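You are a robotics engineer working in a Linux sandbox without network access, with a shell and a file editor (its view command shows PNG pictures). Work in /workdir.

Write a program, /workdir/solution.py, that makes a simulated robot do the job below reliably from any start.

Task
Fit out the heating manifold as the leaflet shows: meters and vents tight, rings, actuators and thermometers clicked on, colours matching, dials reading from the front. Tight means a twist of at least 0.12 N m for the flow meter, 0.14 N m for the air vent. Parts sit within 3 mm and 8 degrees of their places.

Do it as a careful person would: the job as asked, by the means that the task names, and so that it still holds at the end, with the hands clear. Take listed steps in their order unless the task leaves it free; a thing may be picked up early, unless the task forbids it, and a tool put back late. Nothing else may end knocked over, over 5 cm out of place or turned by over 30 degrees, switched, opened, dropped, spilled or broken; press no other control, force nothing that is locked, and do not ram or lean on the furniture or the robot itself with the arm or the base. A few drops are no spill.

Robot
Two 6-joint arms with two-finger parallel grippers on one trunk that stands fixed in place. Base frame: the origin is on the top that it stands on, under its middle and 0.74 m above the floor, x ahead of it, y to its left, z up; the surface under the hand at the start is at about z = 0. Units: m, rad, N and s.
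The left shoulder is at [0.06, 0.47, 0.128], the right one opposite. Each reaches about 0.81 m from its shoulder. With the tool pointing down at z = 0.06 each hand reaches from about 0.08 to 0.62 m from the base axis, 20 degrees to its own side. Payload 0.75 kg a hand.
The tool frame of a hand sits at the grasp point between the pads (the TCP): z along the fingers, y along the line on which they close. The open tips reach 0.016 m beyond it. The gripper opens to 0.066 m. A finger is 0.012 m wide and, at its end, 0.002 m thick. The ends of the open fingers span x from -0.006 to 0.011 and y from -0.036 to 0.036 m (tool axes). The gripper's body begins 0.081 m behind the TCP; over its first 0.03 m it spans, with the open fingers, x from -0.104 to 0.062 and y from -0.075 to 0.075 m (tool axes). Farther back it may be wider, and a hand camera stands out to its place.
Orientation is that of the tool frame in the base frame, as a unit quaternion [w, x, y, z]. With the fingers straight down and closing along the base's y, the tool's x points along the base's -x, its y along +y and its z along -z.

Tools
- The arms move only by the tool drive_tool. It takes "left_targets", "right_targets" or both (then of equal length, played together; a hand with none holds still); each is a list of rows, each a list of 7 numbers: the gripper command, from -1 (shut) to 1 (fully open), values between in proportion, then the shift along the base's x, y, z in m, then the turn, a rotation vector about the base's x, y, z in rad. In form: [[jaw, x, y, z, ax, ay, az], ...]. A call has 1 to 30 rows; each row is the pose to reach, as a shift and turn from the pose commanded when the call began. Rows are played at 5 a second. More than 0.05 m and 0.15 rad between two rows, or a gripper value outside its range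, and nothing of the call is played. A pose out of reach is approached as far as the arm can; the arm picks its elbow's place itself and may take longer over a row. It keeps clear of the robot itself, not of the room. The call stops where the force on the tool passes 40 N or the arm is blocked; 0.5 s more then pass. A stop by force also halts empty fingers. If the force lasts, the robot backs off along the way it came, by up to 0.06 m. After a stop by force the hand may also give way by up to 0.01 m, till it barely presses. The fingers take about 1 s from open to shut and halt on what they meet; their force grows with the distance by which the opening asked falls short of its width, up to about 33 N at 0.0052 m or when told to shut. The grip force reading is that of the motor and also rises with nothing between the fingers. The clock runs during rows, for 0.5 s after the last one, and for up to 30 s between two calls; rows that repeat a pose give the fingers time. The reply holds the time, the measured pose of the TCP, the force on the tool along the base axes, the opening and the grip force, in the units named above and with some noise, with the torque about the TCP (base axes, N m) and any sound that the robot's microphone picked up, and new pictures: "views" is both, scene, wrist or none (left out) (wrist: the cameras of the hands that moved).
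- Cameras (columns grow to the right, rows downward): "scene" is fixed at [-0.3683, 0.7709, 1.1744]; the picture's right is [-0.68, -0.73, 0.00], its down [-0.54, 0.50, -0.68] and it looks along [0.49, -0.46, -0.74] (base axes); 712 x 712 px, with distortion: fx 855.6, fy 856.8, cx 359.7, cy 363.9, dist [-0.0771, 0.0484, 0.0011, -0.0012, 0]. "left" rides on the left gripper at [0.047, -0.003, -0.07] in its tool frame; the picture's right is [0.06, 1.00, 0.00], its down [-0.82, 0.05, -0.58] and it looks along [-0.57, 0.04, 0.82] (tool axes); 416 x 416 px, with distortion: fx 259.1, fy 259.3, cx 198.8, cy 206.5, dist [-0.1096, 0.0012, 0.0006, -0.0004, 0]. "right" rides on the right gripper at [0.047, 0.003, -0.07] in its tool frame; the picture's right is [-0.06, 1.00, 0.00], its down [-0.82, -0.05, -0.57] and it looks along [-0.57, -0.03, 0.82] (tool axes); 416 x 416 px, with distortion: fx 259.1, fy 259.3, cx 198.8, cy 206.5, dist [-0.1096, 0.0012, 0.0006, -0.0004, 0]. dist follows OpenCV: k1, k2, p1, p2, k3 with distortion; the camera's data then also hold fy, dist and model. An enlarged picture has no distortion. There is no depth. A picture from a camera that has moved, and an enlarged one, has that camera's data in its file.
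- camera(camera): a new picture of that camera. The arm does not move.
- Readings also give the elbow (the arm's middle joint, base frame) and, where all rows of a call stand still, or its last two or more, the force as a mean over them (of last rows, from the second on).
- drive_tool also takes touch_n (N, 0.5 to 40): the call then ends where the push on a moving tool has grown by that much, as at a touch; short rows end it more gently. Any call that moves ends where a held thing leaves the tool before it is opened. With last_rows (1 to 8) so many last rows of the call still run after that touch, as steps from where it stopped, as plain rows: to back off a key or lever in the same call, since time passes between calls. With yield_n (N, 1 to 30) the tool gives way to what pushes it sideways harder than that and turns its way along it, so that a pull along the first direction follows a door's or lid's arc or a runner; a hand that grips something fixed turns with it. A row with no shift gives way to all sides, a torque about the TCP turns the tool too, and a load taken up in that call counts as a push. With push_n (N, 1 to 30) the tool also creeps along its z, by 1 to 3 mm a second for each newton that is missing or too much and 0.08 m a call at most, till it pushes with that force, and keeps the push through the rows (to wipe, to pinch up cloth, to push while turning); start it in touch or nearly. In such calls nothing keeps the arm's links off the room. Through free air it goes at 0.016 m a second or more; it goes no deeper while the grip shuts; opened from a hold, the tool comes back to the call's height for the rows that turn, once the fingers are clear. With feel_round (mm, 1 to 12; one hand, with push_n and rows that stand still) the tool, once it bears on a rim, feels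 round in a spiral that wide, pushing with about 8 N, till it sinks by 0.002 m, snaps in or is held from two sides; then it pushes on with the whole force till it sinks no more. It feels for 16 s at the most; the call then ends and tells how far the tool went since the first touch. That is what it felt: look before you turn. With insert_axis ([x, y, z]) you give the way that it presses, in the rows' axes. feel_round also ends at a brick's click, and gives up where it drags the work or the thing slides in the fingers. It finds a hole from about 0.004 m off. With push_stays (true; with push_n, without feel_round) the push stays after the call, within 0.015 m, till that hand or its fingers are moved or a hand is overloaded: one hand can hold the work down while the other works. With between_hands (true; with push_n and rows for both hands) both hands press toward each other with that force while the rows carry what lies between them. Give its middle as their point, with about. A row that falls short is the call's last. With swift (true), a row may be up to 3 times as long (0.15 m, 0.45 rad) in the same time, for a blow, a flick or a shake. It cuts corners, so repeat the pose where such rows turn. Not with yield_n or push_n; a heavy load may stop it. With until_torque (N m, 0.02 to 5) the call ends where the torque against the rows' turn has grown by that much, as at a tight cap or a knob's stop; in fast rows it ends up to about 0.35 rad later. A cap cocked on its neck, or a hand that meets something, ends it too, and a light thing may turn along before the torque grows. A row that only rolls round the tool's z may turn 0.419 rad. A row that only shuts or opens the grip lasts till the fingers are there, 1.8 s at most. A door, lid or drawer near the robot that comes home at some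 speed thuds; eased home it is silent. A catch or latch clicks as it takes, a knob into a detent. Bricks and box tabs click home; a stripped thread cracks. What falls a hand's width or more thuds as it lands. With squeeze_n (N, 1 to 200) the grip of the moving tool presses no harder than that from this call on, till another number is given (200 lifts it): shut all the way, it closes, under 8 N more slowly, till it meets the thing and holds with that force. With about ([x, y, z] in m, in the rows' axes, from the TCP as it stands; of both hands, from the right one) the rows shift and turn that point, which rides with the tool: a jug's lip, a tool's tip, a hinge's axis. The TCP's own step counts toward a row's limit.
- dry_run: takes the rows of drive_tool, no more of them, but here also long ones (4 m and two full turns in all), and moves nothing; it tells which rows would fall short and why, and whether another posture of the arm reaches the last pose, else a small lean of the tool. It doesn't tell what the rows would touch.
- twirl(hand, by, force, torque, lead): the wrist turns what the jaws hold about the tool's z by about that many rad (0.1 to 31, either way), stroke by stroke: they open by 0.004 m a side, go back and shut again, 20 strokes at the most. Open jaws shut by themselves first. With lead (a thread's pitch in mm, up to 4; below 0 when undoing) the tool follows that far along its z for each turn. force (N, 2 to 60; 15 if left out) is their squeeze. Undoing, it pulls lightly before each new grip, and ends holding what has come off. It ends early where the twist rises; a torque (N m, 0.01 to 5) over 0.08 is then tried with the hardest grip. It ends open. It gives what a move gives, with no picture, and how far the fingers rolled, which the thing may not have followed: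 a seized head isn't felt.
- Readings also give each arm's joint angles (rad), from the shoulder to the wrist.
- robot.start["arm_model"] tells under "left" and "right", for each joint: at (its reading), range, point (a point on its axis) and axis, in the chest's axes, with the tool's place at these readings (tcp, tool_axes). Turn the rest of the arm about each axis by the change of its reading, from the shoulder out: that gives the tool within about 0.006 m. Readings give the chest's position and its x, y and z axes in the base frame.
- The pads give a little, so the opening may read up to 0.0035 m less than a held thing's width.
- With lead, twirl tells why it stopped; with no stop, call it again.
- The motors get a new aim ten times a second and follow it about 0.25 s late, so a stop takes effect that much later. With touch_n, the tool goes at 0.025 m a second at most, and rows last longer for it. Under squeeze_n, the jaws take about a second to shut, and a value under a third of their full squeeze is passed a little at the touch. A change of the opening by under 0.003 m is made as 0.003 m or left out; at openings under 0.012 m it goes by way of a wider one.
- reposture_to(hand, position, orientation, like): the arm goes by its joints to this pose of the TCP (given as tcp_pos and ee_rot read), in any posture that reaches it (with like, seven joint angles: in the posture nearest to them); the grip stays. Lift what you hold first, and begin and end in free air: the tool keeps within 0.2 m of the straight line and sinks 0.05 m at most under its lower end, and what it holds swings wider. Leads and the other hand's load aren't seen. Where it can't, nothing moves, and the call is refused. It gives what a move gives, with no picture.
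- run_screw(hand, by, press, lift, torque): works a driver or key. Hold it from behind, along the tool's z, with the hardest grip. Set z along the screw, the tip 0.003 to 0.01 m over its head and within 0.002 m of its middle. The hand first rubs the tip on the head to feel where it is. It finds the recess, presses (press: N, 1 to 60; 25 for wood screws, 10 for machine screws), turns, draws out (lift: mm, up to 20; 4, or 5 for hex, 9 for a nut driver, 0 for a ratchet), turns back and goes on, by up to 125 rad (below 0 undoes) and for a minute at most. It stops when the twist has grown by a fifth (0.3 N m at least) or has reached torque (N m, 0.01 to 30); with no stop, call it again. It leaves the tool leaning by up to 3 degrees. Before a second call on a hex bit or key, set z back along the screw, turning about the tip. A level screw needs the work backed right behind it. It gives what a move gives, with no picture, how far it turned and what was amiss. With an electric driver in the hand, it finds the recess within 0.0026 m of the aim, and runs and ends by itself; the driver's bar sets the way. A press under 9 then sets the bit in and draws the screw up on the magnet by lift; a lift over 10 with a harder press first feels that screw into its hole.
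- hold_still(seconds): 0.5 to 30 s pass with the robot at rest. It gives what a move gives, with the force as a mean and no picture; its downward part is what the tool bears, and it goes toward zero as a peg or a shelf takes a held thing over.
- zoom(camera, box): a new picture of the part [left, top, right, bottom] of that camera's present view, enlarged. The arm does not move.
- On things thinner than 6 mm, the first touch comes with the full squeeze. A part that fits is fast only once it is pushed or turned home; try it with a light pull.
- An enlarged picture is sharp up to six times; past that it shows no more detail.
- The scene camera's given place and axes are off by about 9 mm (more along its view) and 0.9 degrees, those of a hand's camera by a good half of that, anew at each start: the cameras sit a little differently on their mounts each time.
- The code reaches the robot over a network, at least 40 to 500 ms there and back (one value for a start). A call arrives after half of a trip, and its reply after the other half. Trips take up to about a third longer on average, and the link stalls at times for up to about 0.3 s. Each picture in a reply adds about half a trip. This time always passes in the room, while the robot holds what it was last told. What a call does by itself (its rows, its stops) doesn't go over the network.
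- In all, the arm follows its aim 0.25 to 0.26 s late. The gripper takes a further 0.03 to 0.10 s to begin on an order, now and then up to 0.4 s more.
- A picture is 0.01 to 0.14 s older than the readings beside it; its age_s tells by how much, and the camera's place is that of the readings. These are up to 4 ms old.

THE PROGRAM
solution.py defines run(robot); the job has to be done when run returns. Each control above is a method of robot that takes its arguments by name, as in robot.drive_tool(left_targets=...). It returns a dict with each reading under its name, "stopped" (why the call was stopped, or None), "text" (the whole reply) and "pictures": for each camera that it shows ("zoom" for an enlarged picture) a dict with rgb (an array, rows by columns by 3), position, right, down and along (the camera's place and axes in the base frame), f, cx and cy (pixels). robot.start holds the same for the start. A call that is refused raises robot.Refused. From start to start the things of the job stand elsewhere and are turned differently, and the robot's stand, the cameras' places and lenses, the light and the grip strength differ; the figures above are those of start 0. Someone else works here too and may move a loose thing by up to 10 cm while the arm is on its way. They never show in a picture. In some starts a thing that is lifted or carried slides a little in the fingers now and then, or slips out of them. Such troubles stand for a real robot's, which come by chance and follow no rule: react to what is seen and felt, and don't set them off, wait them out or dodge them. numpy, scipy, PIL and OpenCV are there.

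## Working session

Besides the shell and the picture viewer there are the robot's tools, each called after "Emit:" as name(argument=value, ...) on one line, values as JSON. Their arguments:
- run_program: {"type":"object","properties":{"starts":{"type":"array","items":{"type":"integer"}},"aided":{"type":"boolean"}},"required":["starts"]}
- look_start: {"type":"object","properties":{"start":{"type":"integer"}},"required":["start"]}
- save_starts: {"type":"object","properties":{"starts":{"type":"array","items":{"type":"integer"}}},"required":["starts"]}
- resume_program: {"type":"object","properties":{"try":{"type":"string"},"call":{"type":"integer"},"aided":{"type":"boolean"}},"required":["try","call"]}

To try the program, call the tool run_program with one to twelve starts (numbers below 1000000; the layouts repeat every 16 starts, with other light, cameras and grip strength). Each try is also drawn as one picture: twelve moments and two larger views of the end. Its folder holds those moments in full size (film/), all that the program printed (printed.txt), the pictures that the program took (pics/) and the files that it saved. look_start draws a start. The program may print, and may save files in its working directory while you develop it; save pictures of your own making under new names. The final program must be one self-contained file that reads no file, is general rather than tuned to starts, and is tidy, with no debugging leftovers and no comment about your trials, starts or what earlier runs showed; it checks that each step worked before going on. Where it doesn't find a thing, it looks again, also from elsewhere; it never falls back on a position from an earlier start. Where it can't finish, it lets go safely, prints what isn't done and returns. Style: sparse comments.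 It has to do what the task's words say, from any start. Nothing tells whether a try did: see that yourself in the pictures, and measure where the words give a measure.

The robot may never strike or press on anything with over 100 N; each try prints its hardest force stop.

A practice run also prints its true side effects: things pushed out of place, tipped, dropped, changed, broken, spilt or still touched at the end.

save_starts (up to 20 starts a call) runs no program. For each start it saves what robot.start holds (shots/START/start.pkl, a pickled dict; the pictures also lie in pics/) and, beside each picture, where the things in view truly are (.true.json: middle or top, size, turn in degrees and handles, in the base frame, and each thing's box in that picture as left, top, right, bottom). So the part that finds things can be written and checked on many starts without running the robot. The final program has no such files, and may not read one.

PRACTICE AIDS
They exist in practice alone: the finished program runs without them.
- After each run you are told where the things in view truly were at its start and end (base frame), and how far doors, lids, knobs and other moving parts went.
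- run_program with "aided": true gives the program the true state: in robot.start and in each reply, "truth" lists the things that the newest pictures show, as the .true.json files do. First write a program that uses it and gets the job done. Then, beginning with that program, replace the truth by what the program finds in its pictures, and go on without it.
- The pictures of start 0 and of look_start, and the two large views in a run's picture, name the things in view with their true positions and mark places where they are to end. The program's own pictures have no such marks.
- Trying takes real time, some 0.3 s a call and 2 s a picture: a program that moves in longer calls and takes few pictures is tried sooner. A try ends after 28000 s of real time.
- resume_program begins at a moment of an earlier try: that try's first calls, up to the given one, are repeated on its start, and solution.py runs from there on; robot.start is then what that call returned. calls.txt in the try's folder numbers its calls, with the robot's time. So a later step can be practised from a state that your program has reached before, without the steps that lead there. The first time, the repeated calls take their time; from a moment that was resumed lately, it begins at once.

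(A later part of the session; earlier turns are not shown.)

View /workdir/v/a.png

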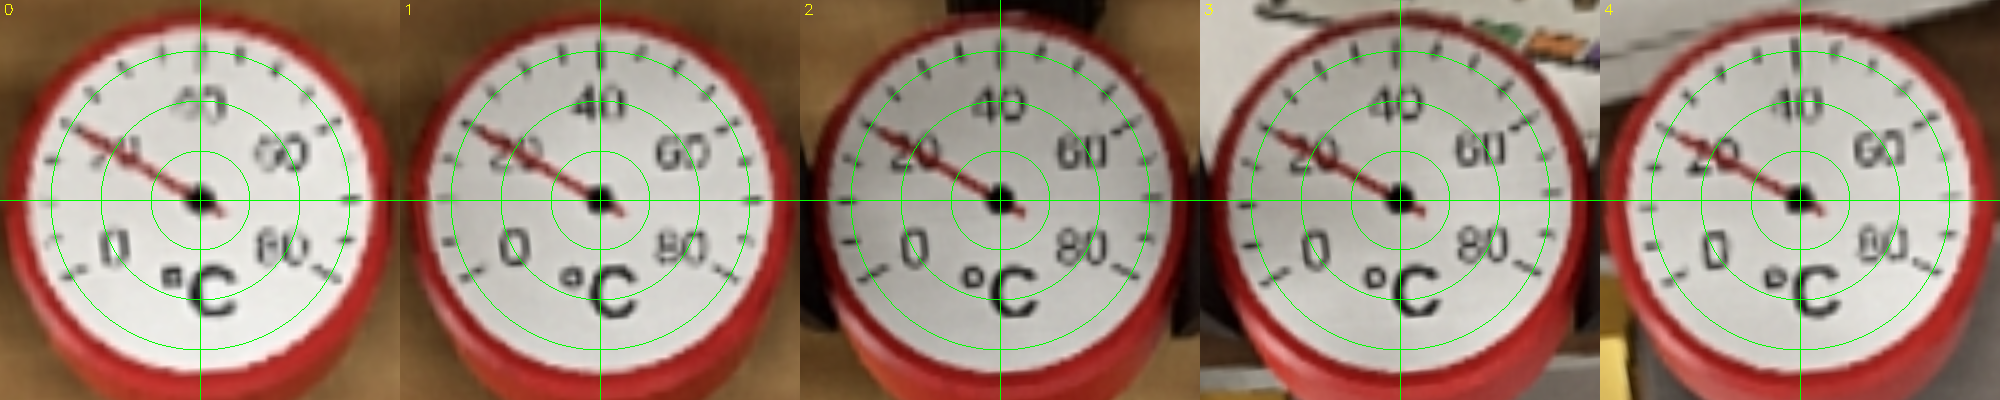

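```bash
cd /workdir; ls; ls src dev exp old; wc -l src/*.py dev/*.py
```

```text
build.py
dev
exp
old
pics
runs
shots
solution.py
src
start0
v
dev:
ba0.pkl
cam0.py
camposes13.pkl
camposes15.pkl
camposes8.pkl
common.py
devutil.py
dials.pkl
engine0.py
fitgen.py
fitgen2.py
fitman.py
fitman2.py
harness.py
hdr0.py
man1.py
manposes.pkl
manq.pkl
pics.py
sheet.py
t1.py
t10.py
t11.py
t12.py
t13.py
t14.py
t15.py
t16.py
t17.py
t18.py
t2.py
t3.py
t4.py
t5.py
t6.py
t7.py
t8.py
t9.py

exp:
e1.py
e10.py
e11.py
e12.py
e2.py
e3.py
e4.py
e5.py
e6.py
e7.py
e8.py
e9.py
lib1.py

old:
src_ctx2

src:
a_geom.py
b_fit.py
c_models.py
d_arm.py
  254 src/a_geom.py
  225 src/b_fit.py
  124 src/c_models.py
  357 src/d_arm.py
   24 dev/cam0.py
    9 dev/common.py
   13 dev/devutil.py
   52 dev/engine0.py
   57 dev/fitgen.py
   51 dev/fitgen2.py
   41 dev/fitman.py
   20 dev/fitman2.py
   58 dev/harness.py
   33 dev/hdr0.py
   22 dev/man1.py
    4 dev/pics.py
   15 dev/sheet.py
   27 dev/t1.py
   22 dev/t10.py
   14 dev/t11.py
    5 dev/t12.py
   26 dev/t13.py
   22 dev/t14.py
   13 dev/t15.py
   14 dev/t16.py
   15 dev/t17.py
   25 dev/t18.py
   63 dev/t2.py
   13 dev/t3.py
   15 dev/t4.py
   11 dev/t5.py
   34 dev/t6.py
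   25 dev/t7.py
   34 dev/t8.py
   28 dev/t9.py
 1765 total
```

```bash
cd /workdir; cat src/a_geom.py src/b_fit.py
```

```text
import re

import numpy as np
import cv2
from scipy import ndimage
from scipy.spatial import ConvexHull
from scipy.spatial.transform import Rotation

MM = 0.001
EX, EY, EZ = np.eye(3)
DOWN = np.diag([-1.0, 1.0, -1.0])


# ---------------------------------------------------------------- geometry

def rot(v):
    return cv2.Rodrigues(np.array(v, float))[0]


def rotvec(R):
    return Rotation.from_matrix(R).as_rotvec()


def norm(v):
    return float(np.linalg.norm(v))


def unit(v):
    return np.asarray(v, float) / max(norm(v), 1e-12)


def wrap(a):
    return (a + np.pi) % (2 * np.pi) - np.pi


def swing(a, b):
    """The smallest rotation vector that turns direction a into b."""
    axis = np.cross(a, b)
    return unit(axis) * np.arctan2(norm(axis), np.dot(a, b))


def heading(v):
    return float(np.arctan2(v[1], v[0]))


class Pose:
    def __init__(self, p=(0, 0, 0), R=None):
        self.p = np.array(p, float)
        self.R = np.eye(3) if R is None else np.array(R, float)

    def __mul__(self, other):
        return Pose(self(other.p), self.R @ other.R)

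    def __call__(self, points):
        return np.asarray(points, float) @ self.R.T + self.p

    def inv(self):
        return Pose(-self.p @ self.R, self.R.T)

    def moved(self, shift, turn=(0, 0, 0)):
        return Pose(self.p + shift, rot(turn) @ self.R)

    def minus(self, other):
        return np.r_[self.p - other.p, rotvec(self.R @ other.R.T)]

    @property
    def axis(self):
        return self.R[:, 2]

    @property
    def yaw(self):
        return heading(self.R[:, 0])


class View:
    """A picture with its lens and the pose of its camera."""

    def __init__(self, picture):
        u, _, v = np.linalg.svd(np.array([picture[k] for k in ("right", "down", "along")], float).T)
        self.given = self.pose = Pose(picture["position"], u @ v)
        self.f = np.array([picture["f"], picture.get("fy", picture["f"])], float)
        self.c = np.array([picture["cx"], picture["cy"]], float)
        self.dist = np.array(picture.get("dist", [0] * 5), float)
        self.rgb = np.asarray(picture["rgb"])
        self.image = self.rgb.astype(np.float32)
        self.size = np.array(self.rgb.shape[1::-1])
        self.blocked = np.zeros(self.rgb.shape[:2], bool)
        self.tones = balanced(features(cv2.GaussianBlur(self.image, (0, 0), 0.8)))

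    def pixel(self, local):
        depth = np.maximum(local[..., 2], 1e-4)
        x, y = local[..., 0] / depth, local[..., 1] / depth
        r = np.minimum(x * x + y * y, 2.5)
        k1, k2, p1, p2, k3 = self.dist
        g = 1 + r * (k1 + r * (k2 + r * k3))
        return np.stack([x * g + 2 * p1 * x * y + p2 * (r + 2 * x * x),
                         y * g + p1 * (r + 2 * y * y) + 2 * p2 * x * y], -1) * self.f + self.c

    def project(self, points):
        return self.pixel((np.asarray(points, float) - self.pose.p) @ self.pose.R)

    def rays(self, uv):
        uv = np.asarray(uv, float)
        local = np.concatenate([(uv - self.c) / self.f, np.ones(uv.shape[:-1] + (1,))], -1)
        for _ in range(12 if self.dist.any() else 0):
            local[..., :2] += 1.15 * (uv - self.pixel(local)) / self.f
        return local @ self.pose.R.T / np.linalg.norm(local, axis=-1, keepdims=True)

    def on_level(self, uv, z):
        d = self.rays(uv)
        return self.pose.p + d * ((z - self.pose.p[2]) / np.minimum(d[..., 2], -1e-3))[..., None]

    def inside(self, uv, margin=0):
        return np.all((uv >= margin) & (uv <= self.size - 1 - margin), -1)

    def free(self, uv, margin=2):
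        ij = np.clip(np.round(uv).astype(int), 0, self.size - 1)
        return self.inside(uv, margin) & ~self.blocked[ij[..., 1], ij[..., 0]]

    def sample(self, uv, image=None):
        image = self.image if image is None else image
        flat = uv.reshape(-1, 2)
        at = [flat[:, 1], flat[:, 0]]
        planes = [ndimage.map_coordinates(image[..., k], at, order=1, mode="nearest")
                  for k in range(image.shape[2])]
        return np.stack(planes, -1).reshape(uv.shape[:-1] + (-1,))


# ---------------------------------------------------------------- solids

class Lathe:
    """A turned solid; its profile is a chain of (radius, height) in mm."""

    def __init__(self, stuff, profile, at=(0, 0)):
        self.stuff = STUFF.index(stuff)
        self.profile = np.array(profile, float) * MM
        self.at = np.array([at[0], at[1], 0]) * MM
        low, high = self.profile[:, 1].min(), self.profile[:, 1].max()
        self.middle = self.at + EZ * (low + high) / 2
        self.girth, self.half = self.profile[:, 0].max(), (high - low) / 2
        self.radius = np.hypot(self.girth, self.half)
        self.corners = np.array([(*xy, z) for r, z in self.profile for xy in polygon(r, 8, self.at[:2])])

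    def distance(self, points):
        off = points - self.middle
        return np.maximum(np.hypot(off[:, 0], off[:, 1]) - self.girth, np.abs(off[:, 2]) - self.half)

    def cast(self, eye, d):
        o = eye - self.at
        best = np.full(len(d), np.inf)
        dd, od, oo = d[:, 0] ** 2 + d[:, 1] ** 2, d[:, :2] @ o[:2], o[:2] @ o[:2]
        for (r0, z0), (r1, z1) in zip(self.profile, self.profile[1:]):
            if abs(z1 - z0) < 1e-9:
                t = (z0 - o[2]) / d[:, 2]
                rr = oo + t * (2 * od + t * dd)
                best = np.where((t > 0) & (t < best) & ((rr - r0 * r0) * (rr - r1 * r1) <= 0), t, best)
                continue
            k = (r1 - r0) / (z1 - z0)
            r = r0 + k * (o[2] - z0)
            a, b = dd - (k * d[:, 2]) ** 2, od - r * k * d[:, 2]
            root = np.sqrt(b * b - a * (oo - r * r))
            for t in ((-b - root) / a, (-b + root) / a):
                z = o[2] + t * d[:, 2]
                best = np.where((t > 0) & (t < best) & ((z - z0) * (z - z1) <= 0), t, best)
        return best

    def curves(self, eye, spacing):
        for r, z in self.profile:
            if r > 0:
                a = np.linspace(0, 2 * np.pi, int(2 * np.pi * r / spacing) + 6, endpoint=False)
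                c, s = np.cos(a), np.sin(a)
                yield self.at + np.c_[r * c, r * s, z + 0 * a], np.c_[-s, c, 0 * a]
        o = eye - self.at
        for (r0, z0), (r1, z1) in zip(self.profile, self.profile[1:]):
            if abs(z1 - z0) > 1.5 * spacing:
                cos = (r0 + (r1 - r0) / (z1 - z0) * (o[2] - z0)) / max(np.hypot(o[0], o[1]), 1e-9)
                if abs(cos) < 1:
                    for a in np.arctan2(o[1], o[0]) + np.array([-1, 1]) * np.arccos(cos):
                        out = np.array([np.cos(a), np.sin(a), 0])
                        yield segment(self.at + r0 * out + z0 * EZ, self.at + r1 * out + z1 * EZ, spacing)


class Hull:
    """The convex hull of some corners (mm); without edges it only hides other things."""

    def __init__(self, stuff, corners, edges=True):
        self.stuff = STUFF.index(stuff)
        self.corners = np.array(corners, float) * MM
        hull = ConvexHull(self.corners)
        self.planes = np.unique(hull.equations.round(9), axis=0)
        self.edges = sorted({tuple(np.sort(np.delete(hull.simplices[a], k)))
                             for a, around in enumerate(hull.neighbors) for k, b in enumerate(around)
                             if edges and hull.equations[a, :3] @ hull.equations[b, :3] < 0.9999})
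        self.middle = self.corners.mean(0)
        self.radius = np.linalg.norm(self.corners - self.middle, axis=1).max()

    def distance(self, points):
        return (self.planes[:, :3] @ points.T + self.planes[:, 3:]).max(0)

    def cast(self, eye, d):
        rate = d @ self.planes[:, :3].T
        t = -(self.planes[:, :3] @ eye + self.planes[:, 3]) / rate
        enter, leave = np.where(rate < 0, t, -np.inf).max(1), np.where(rate > 0, t, np.inf).min(1)
        return np.where((enter <= leave) & (enter > 0), enter, np.inf)

    def curves(self, eye, spacing):
        for a, b in self.edges:
            if norm(self.corners[a] - self.corners[b]) > spacing:
                yield segment(self.corners[a], self.corners[b], spacing)


def segment(a, b, spacing):
    n = int(norm(b - a) / spacing + 0.37) + 1
    return a + np.outer((np.arange(n) + 0.5) / n, b - a), np.tile(unit(b - a), (n, 1))


def prism(stuff, outline, low, high, edges=True, order=(0, 1, 2)):
    corners = np.array([(a, b, z) for a, b in outline for z in (low, high)])
    return Hull(stuff, corners[:, order], edges)


def box(stuff, x0, x1, y0, y1, z0, z1, edges=True):
    return prism(stuff, [(x0, y0), (x1, y0), (x1, y1), (x0, y1)], z0, z1, edges)


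def polygon(radius, sides, at=(0, 0), phase=0.0):
    a = phase + 2 * np.pi * np.arange(sides) / sides
    return np.c_[np.cos(a), np.sin(a)] * radius + at


def skin(solid, spacing):
    """Points all over a convex solid."""
    weights = np.array([(a, b, 16 - a - b) for a in range(17) for b in range(17 - a)]) / 16
    points = (weights @ solid.corners[ConvexHull(solid.corners).simplices]).reshape(-1, 3)
    return np.r_[solid.corners, points[np.unique(np.round(points / spacing), axis=0, return_index=True)[1]]]


def cast(bodies, eye, rays):
    """Distance to the first surface along each ray, its stuff and its body (-1: the table)."""
    with np.errstate(all="ignore"):
        depth = np.full(len(rays), 9.0)
        stuff = np.full(len(rays), STUFF.index("wood"))
        owner = np.full(len(rays), -1)
        for index, (solids, pose) in enumerate(bodies):
            o, d = pose.inv()(eye), rays @ pose.R
            for solid in solids:
                to = solid.middle - o
                near = np.flatnonzero((d @ to) ** 2 >= to @ to - solid.radius ** 2)
                if len(near):
                    t = solid.cast(o, d[near])
                    first = t < depth[near]
                    near = near[first]
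                    depth[near], stuff[near], owner[near] = t[first], solid.stuff, index
    return depth, stuff, owner


# ---------------------------------------------------------------- fitting solids to pictures

# Usual colour of each stuff, and the spread of its log brightness, red/green and green/blue.
COLOURS = {
    "wood": ((108, 76, 53), (0.30, 0.05, 0.08)),
    "plate": ((180, 174, 166), (0.28, 0.04, 0.05)),
    "steel": ((125, 115, 105), (0.45, 0.06, 0.10)),
    "brass": ((125, 90, 36), (0.45, 0.08, 0.16)),
    "black": ((25, 23, 22), (0.35, 0.06, 0.08)),
    "red": ((165, 38, 35), (0.30, 0.18, 0.11)),
    "blue": ((55, 95, 160), (0.30, 0.14, 0.12)),
    "yellow": ((200, 172, 55), (0.25, 0.05, 0.25)),
    "green": ((55, 125, 68), (0.30, 0.20, 0.16)),
    "orange": ((205, 110, 48), (0.25, 0.13, 0.22)),
    "purple": ((98, 62, 135), (0.28, 0.12, 0.20)),
    "white": ((172, 163, 150), (0.28, 0.04, 0.05)),
    "grey": ((108, 106, 103), (0.40, 0.04, 0.05)),
    "tray": ((150, 113, 63), (0.22, 0.05, 0.08)),
    "glass": ((112, 101, 90), (0.35, 0.07, 0.09)),
    "dial": ((235, 232, 230), (0.12, 0.04, 0.04)),
    "wine": ((60, 9, 9), (0.55, 0.40, 0.10)),
    "bronze": ((110, 70, 20), (0.40, 0.16, 0.25)),
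    "other": ((100, 90, 80), (1.00, 0.30, 0.30)),
}
STUFF = list(COLOURS)


def features(rgb):
    log = np.log(np.asarray(rgb, np.float32) + 10)
    return np.stack([log.mean(-1), log[..., 0] - log[..., 1], log[..., 1] - log[..., 2]], -1)


MEAN = features([colour for colour, _ in COLOURS.values()])
SPREAD = np.array([spread for _, spread in COLOURS.values()])


def balanced(tones):
    """Takes the colour cast out of a picture's features, going by the table's wood."""
    wood = MEAN[STUFF.index("wood")]
    for window in ((1.0, 0.16, 0.22), (0.7, 0.08, 0.12)):
        near = tones[::3, ::3][np.all(np.abs(tones[::3, ::3] - wood) < window, -1)]
        if len(near) > 300:
            tones = tones - (np.median(near, 0) - wood) * (0.6, 1, 1)
    return tones


class Patch:
    """The colours at some pixels, set against what the known bodies would show there."""

    def __init__(self, view, bodies, uv):
        u, v = np.clip(np.round(uv).astype(int), 0, view.size - 1).T
        self.eye, self.rays, self.seen = view.pose.p, view.rays(uv), view.free(uv, 0)
        self.depth, self.stuff, self.owner = cast(bodies, self.eye, self.rays)
        self.oddness = np.sum(((view.tones[v, u][:, None] - MEAN) / SPREAD) ** 2, -1)
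        self.misfit = np.minimum(self.oddness, 30) / 2 + np.log(SPREAD).sum(1)

    def gain(self, body):
        """How much better a body explains the colours: in all, for each pixel, and the share of it in sight."""
        depth, stuff, owner = cast([body], self.eye, self.rays)
        shown = np.flatnonzero((owner == 0) & (depth < self.depth) & self.seen)
        gains = np.clip(self.misfit[shown, self.stuff[shown]] - self.misfit[shown, stuff[shown]], -3, 3)
        return gains.sum(), gains.sum() / max(len(shown), 1), len(shown) / max(np.sum(owner == 0), 1)


def patch_around(view, bodies, point, radius, steps=40):
    reach = np.linspace(-1, 1, steps) * 1.25 * radius * view.f[0] / max((point - view.pose.p) @ view.pose.axis, 0.03)
    return Patch(view, bodies, view.project(point) + np.stack(np.meshgrid(reach, reach), -1).reshape(-1, 2))


class Outline:
    """The points where the chosen bodies show a clean edge between two stuffs."""

    def __init__(self, view, bodies, chosen, step=3.0, gap=2.0, margin=3):
        eye = view.pose.p
        points, tangents, source = [], [], []
        for k in chosen:
            solids, pose = bodies[k]
            local = pose.inv()(eye)
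            for solid in solids:
                spacing = step * norm(local - solid.middle) / view.f[0]
                for p, t in solid.curves(local, spacing):
                    points.append(pose(p))
                    tangents.append(t @ pose.R.T)
                    source.append(np.full(len(p), k))
        points, tangents, source = map(np.concatenate, (points, tangents, source))
        uv = view.project(points)
        along = view.project(points + 1e-5 * tangents) - uv
        length = np.linalg.norm(along, axis=1)
        normal = np.c_[along[:, 1], -along[:, 0]] / np.maximum(length, 1e-12)[:, None]
        ahead = (points - eye) @ view.pose.axis > 0.5 * np.linalg.norm(points - eye, axis=1)
        keep = np.flatnonzero(ahead & (length > 1e-9) & (view.free(uv, margin) if margin > 0
                                                         else view.inside(uv, margin)))

        def both_sides(width):
            probes = np.r_[uv[keep] - width * normal[keep], uv[keep] + width * normal[keep]]
            return [a.reshape(2, -1) for a in cast(bodies, eye, view.rays(probes))]

        depth, stuff, _ = both_sides(0.08)
        miss = np.abs(depth.min(0) - np.linalg.norm(points[keep] - eye, axis=1))
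        good = (stuff[0] != stuff[1]) & (miss < 0.002 + 0.01 * depth.min(0))
        keep, stuff = keep[good], stuff[:, good]
        change = MEAN[stuff[1]] - MEAN[stuff[0]]
        weight = change / (SPREAD[stuff[0]] ** 2 + SPREAD[stuff[1]] ** 2)
        contrast = np.sum(weight * change, 1)
        good = (both_sides(gap)[1] == stuff).all(0) & (contrast > 3)
        keep = keep[good]
        self.points, self.normal, self.source = points[keep], normal[keep], source[keep]
        self.stuff = stuff[:, good]
        self.weight = weight[good] / contrast[good, None]

    def __len__(self):
        return len(self.points)

    def measure(self, view, uv, reach):
        """How far along its normal each edge lies in the picture, and how strong it is (1: as expected)."""
        s = np.arange(-int(2 * reach) - 5, int(2 * reach) + 6) / 2
        rgb = view.sample(uv[:, None] + s[None, :, None] * self.normal[:, None])
        level = ndimage.gaussian_filter1d(np.einsum("nsk,nk->ns", features(rgb), self.weight), 1.0, axis=1)
        rise = level[:, 8:-2] - level[:, 2:-8]
        best = (np.minimum(rise, 0.9) + 0.1 * rise - 0.2 * (s[5:-5] / reach) ** 2).argmax(1)
        row = np.arange(len(best))
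        window = rgb[row[:, None], best[:, None] + np.arange(11)]
        before = window[:, :2].mean(1)
        change = window[:, -2:].mean(1) - before
        share = np.einsum("nsk,nk->ns", window - before[:, None], change)
        share = np.clip(share / np.maximum((change ** 2).sum(1), 1)[:, None], 0, 1)
        return s[best + 5] + (0.5 - share[:, 1:-1].mean(1)) * 4.5, rise[row, best]


class Fit:
    """Moves some bodies together, about a pivot, until their outline lies on the picture's edges.

    freedom has one row (shift, turn) for each way in which they may move, one sigma long.
    """

    def __init__(self, view, bodies, chosen, pivot, freedom, step=3.0):
        self.view, self.bodies, self.chosen, self.step = view, bodies, list(chosen), step
        self.pivot, self.freedom = np.array(pivot, float), np.array(freedom, float)
        self.x = np.zeros(len(self.freedom))
        self.covariance = np.eye(len(self.x))
        self.count, self.share = 0, 0.0

    def motion(self, x=None):
        twist = (self.x if x is None else x) @ self.freedom
        R = rot(twist[3:])
        return Pose(self.pivot + twist[:3] - R @ self.pivot, R)

    def outline(self, step, **options):
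        move = self.motion()
        bodies = [(solids, move * pose if k in self.chosen else pose)
                  for k, (solids, pose) in enumerate(self.bodies)]
        edges = Outline(self.view, bodies, self.chosen, step, **options)
        edges.rest = move.inv()(edges.points)
        return edges

    def flow(self, edges):
        uv = self.view.project(self.motion()(edges.rest))
        return uv, np.stack([(self.view.project(self.motion(self.x + 1e-4 * e)(edges.rest)) - uv) / 1e-4
                             for e in np.eye(len(self.x))], -1)

    def search(self, widths=(7, 4), tries=2500):
        """Random search through the freedom, for a start that is many pixels off."""
        rng = np.random.default_rng(0)
        edges = self.outline(self.step * 1.5, margin=-15)
        if len(edges) < 8:
            return self
        some = rng.permutation(len(edges))[:260]
        uv, flow = (a[some] for a in self.flow(edges))
        normal, weight = edges.normal[some], edges.weight[some].astype(np.float32)
        metric = np.einsum("nik,nil->kl", flow, flow) / len(uv)
        trials = rng.normal(size=(tries, len(self.x))) * 1.3 - self.x
        trials[0] = 0
        size = self.view.size
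        for width in widths:
            blurred = features(cv2.GaussianBlur(self.view.image, (0, 0), width / 2.5))
            jitter = np.linalg.cholesky(np.linalg.inv(metric * len(self.x) / width ** 2 + 4 * np.eye(len(self.x))))
            for _ in range(2):
                at = uv + np.einsum("nik,tk->tni", flow, trials)
                rise, seen = 0, True
                for side in (-1, 1):
                    ij = np.round(at + side * 0.55 * width * normal).astype(np.int32)
                    u, v = np.clip(ij[..., 0], 0, size[0] - 1), np.clip(ij[..., 1], 0, size[1] - 1)
                    seen = seen & (u == ij[..., 0]) & (v == ij[..., 1]) & ~self.view.blocked[v, u]
                    rise = rise + side * np.einsum("tnk,nk->tn", blurred[v, u], weight)
                score = np.where(seen, np.clip(rise, -0.6, 0.6), 0.08).mean(1)
                score -= 0.004 * np.sum((trials + self.x) ** 2, 1)
                top = trials[np.argsort(-score)[:20]]
                children = np.repeat(top, max(tries // 80, 4), 0)
                trials = np.r_[top, children + rng.normal(size=children.shape) @ jitter.T * 0.8]
        self.x = self.x + top[0]
        return self

    def refine(self, reaches=(4, 2.5, 1.5)):
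        edges = None
        for reach in reaches:
            if edges is None or drift > 0.7:
                edges, drift = self.outline(self.step), 0.0
            self.count, self.share = 0, 0.0
            if len(edges) < 8:
                return self
            uv, flow = self.flow(edges)
            offset, strength = edges.measure(self.view, uv, reach)
            slope = np.einsum("nik,ni->nk", flow, edges.normal)
            trust = np.clip((strength - 0.15) / 0.25, 0, 1)
            change = np.zeros(len(self.x))
            for k in range(8):
                scale = max(reach * 0.7 ** k, 0.3 * reach, 0.55)
                weight = trust / (1 + ((offset - slope @ change) / scale) ** 2) ** 2 / 0.8 ** 2
                normal = slope.T @ (slope * weight[:, None]) + np.eye(len(self.x))
                change = np.linalg.solve(normal, slope.T @ (weight * offset) - self.x)
            self.x = self.x + change
            drift += np.abs(slope @ change).mean()
            self.edges, self.covariance = edges, np.linalg.inv(normal)
            self.hits = (strength > 0.22) & (np.abs(offset - slope @ change) < 0.9)
            self.count, self.share = int(self.hits.sum()), float(self.hits.mean())
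        return self


def freedom(shift, turn=(0, 0, 0), frame=None):
    """Rows of a Fit's freedom from the sigmas along and about the axes of a frame."""
    frame = np.eye(3) if frame is None else frame
    sigmas = np.r_[np.broadcast_to(shift, 3), np.broadcast_to(turn, 3)]
    return (np.kron(np.eye(2), frame.T) * sigmas[:, None])[sigmas > 0]
```

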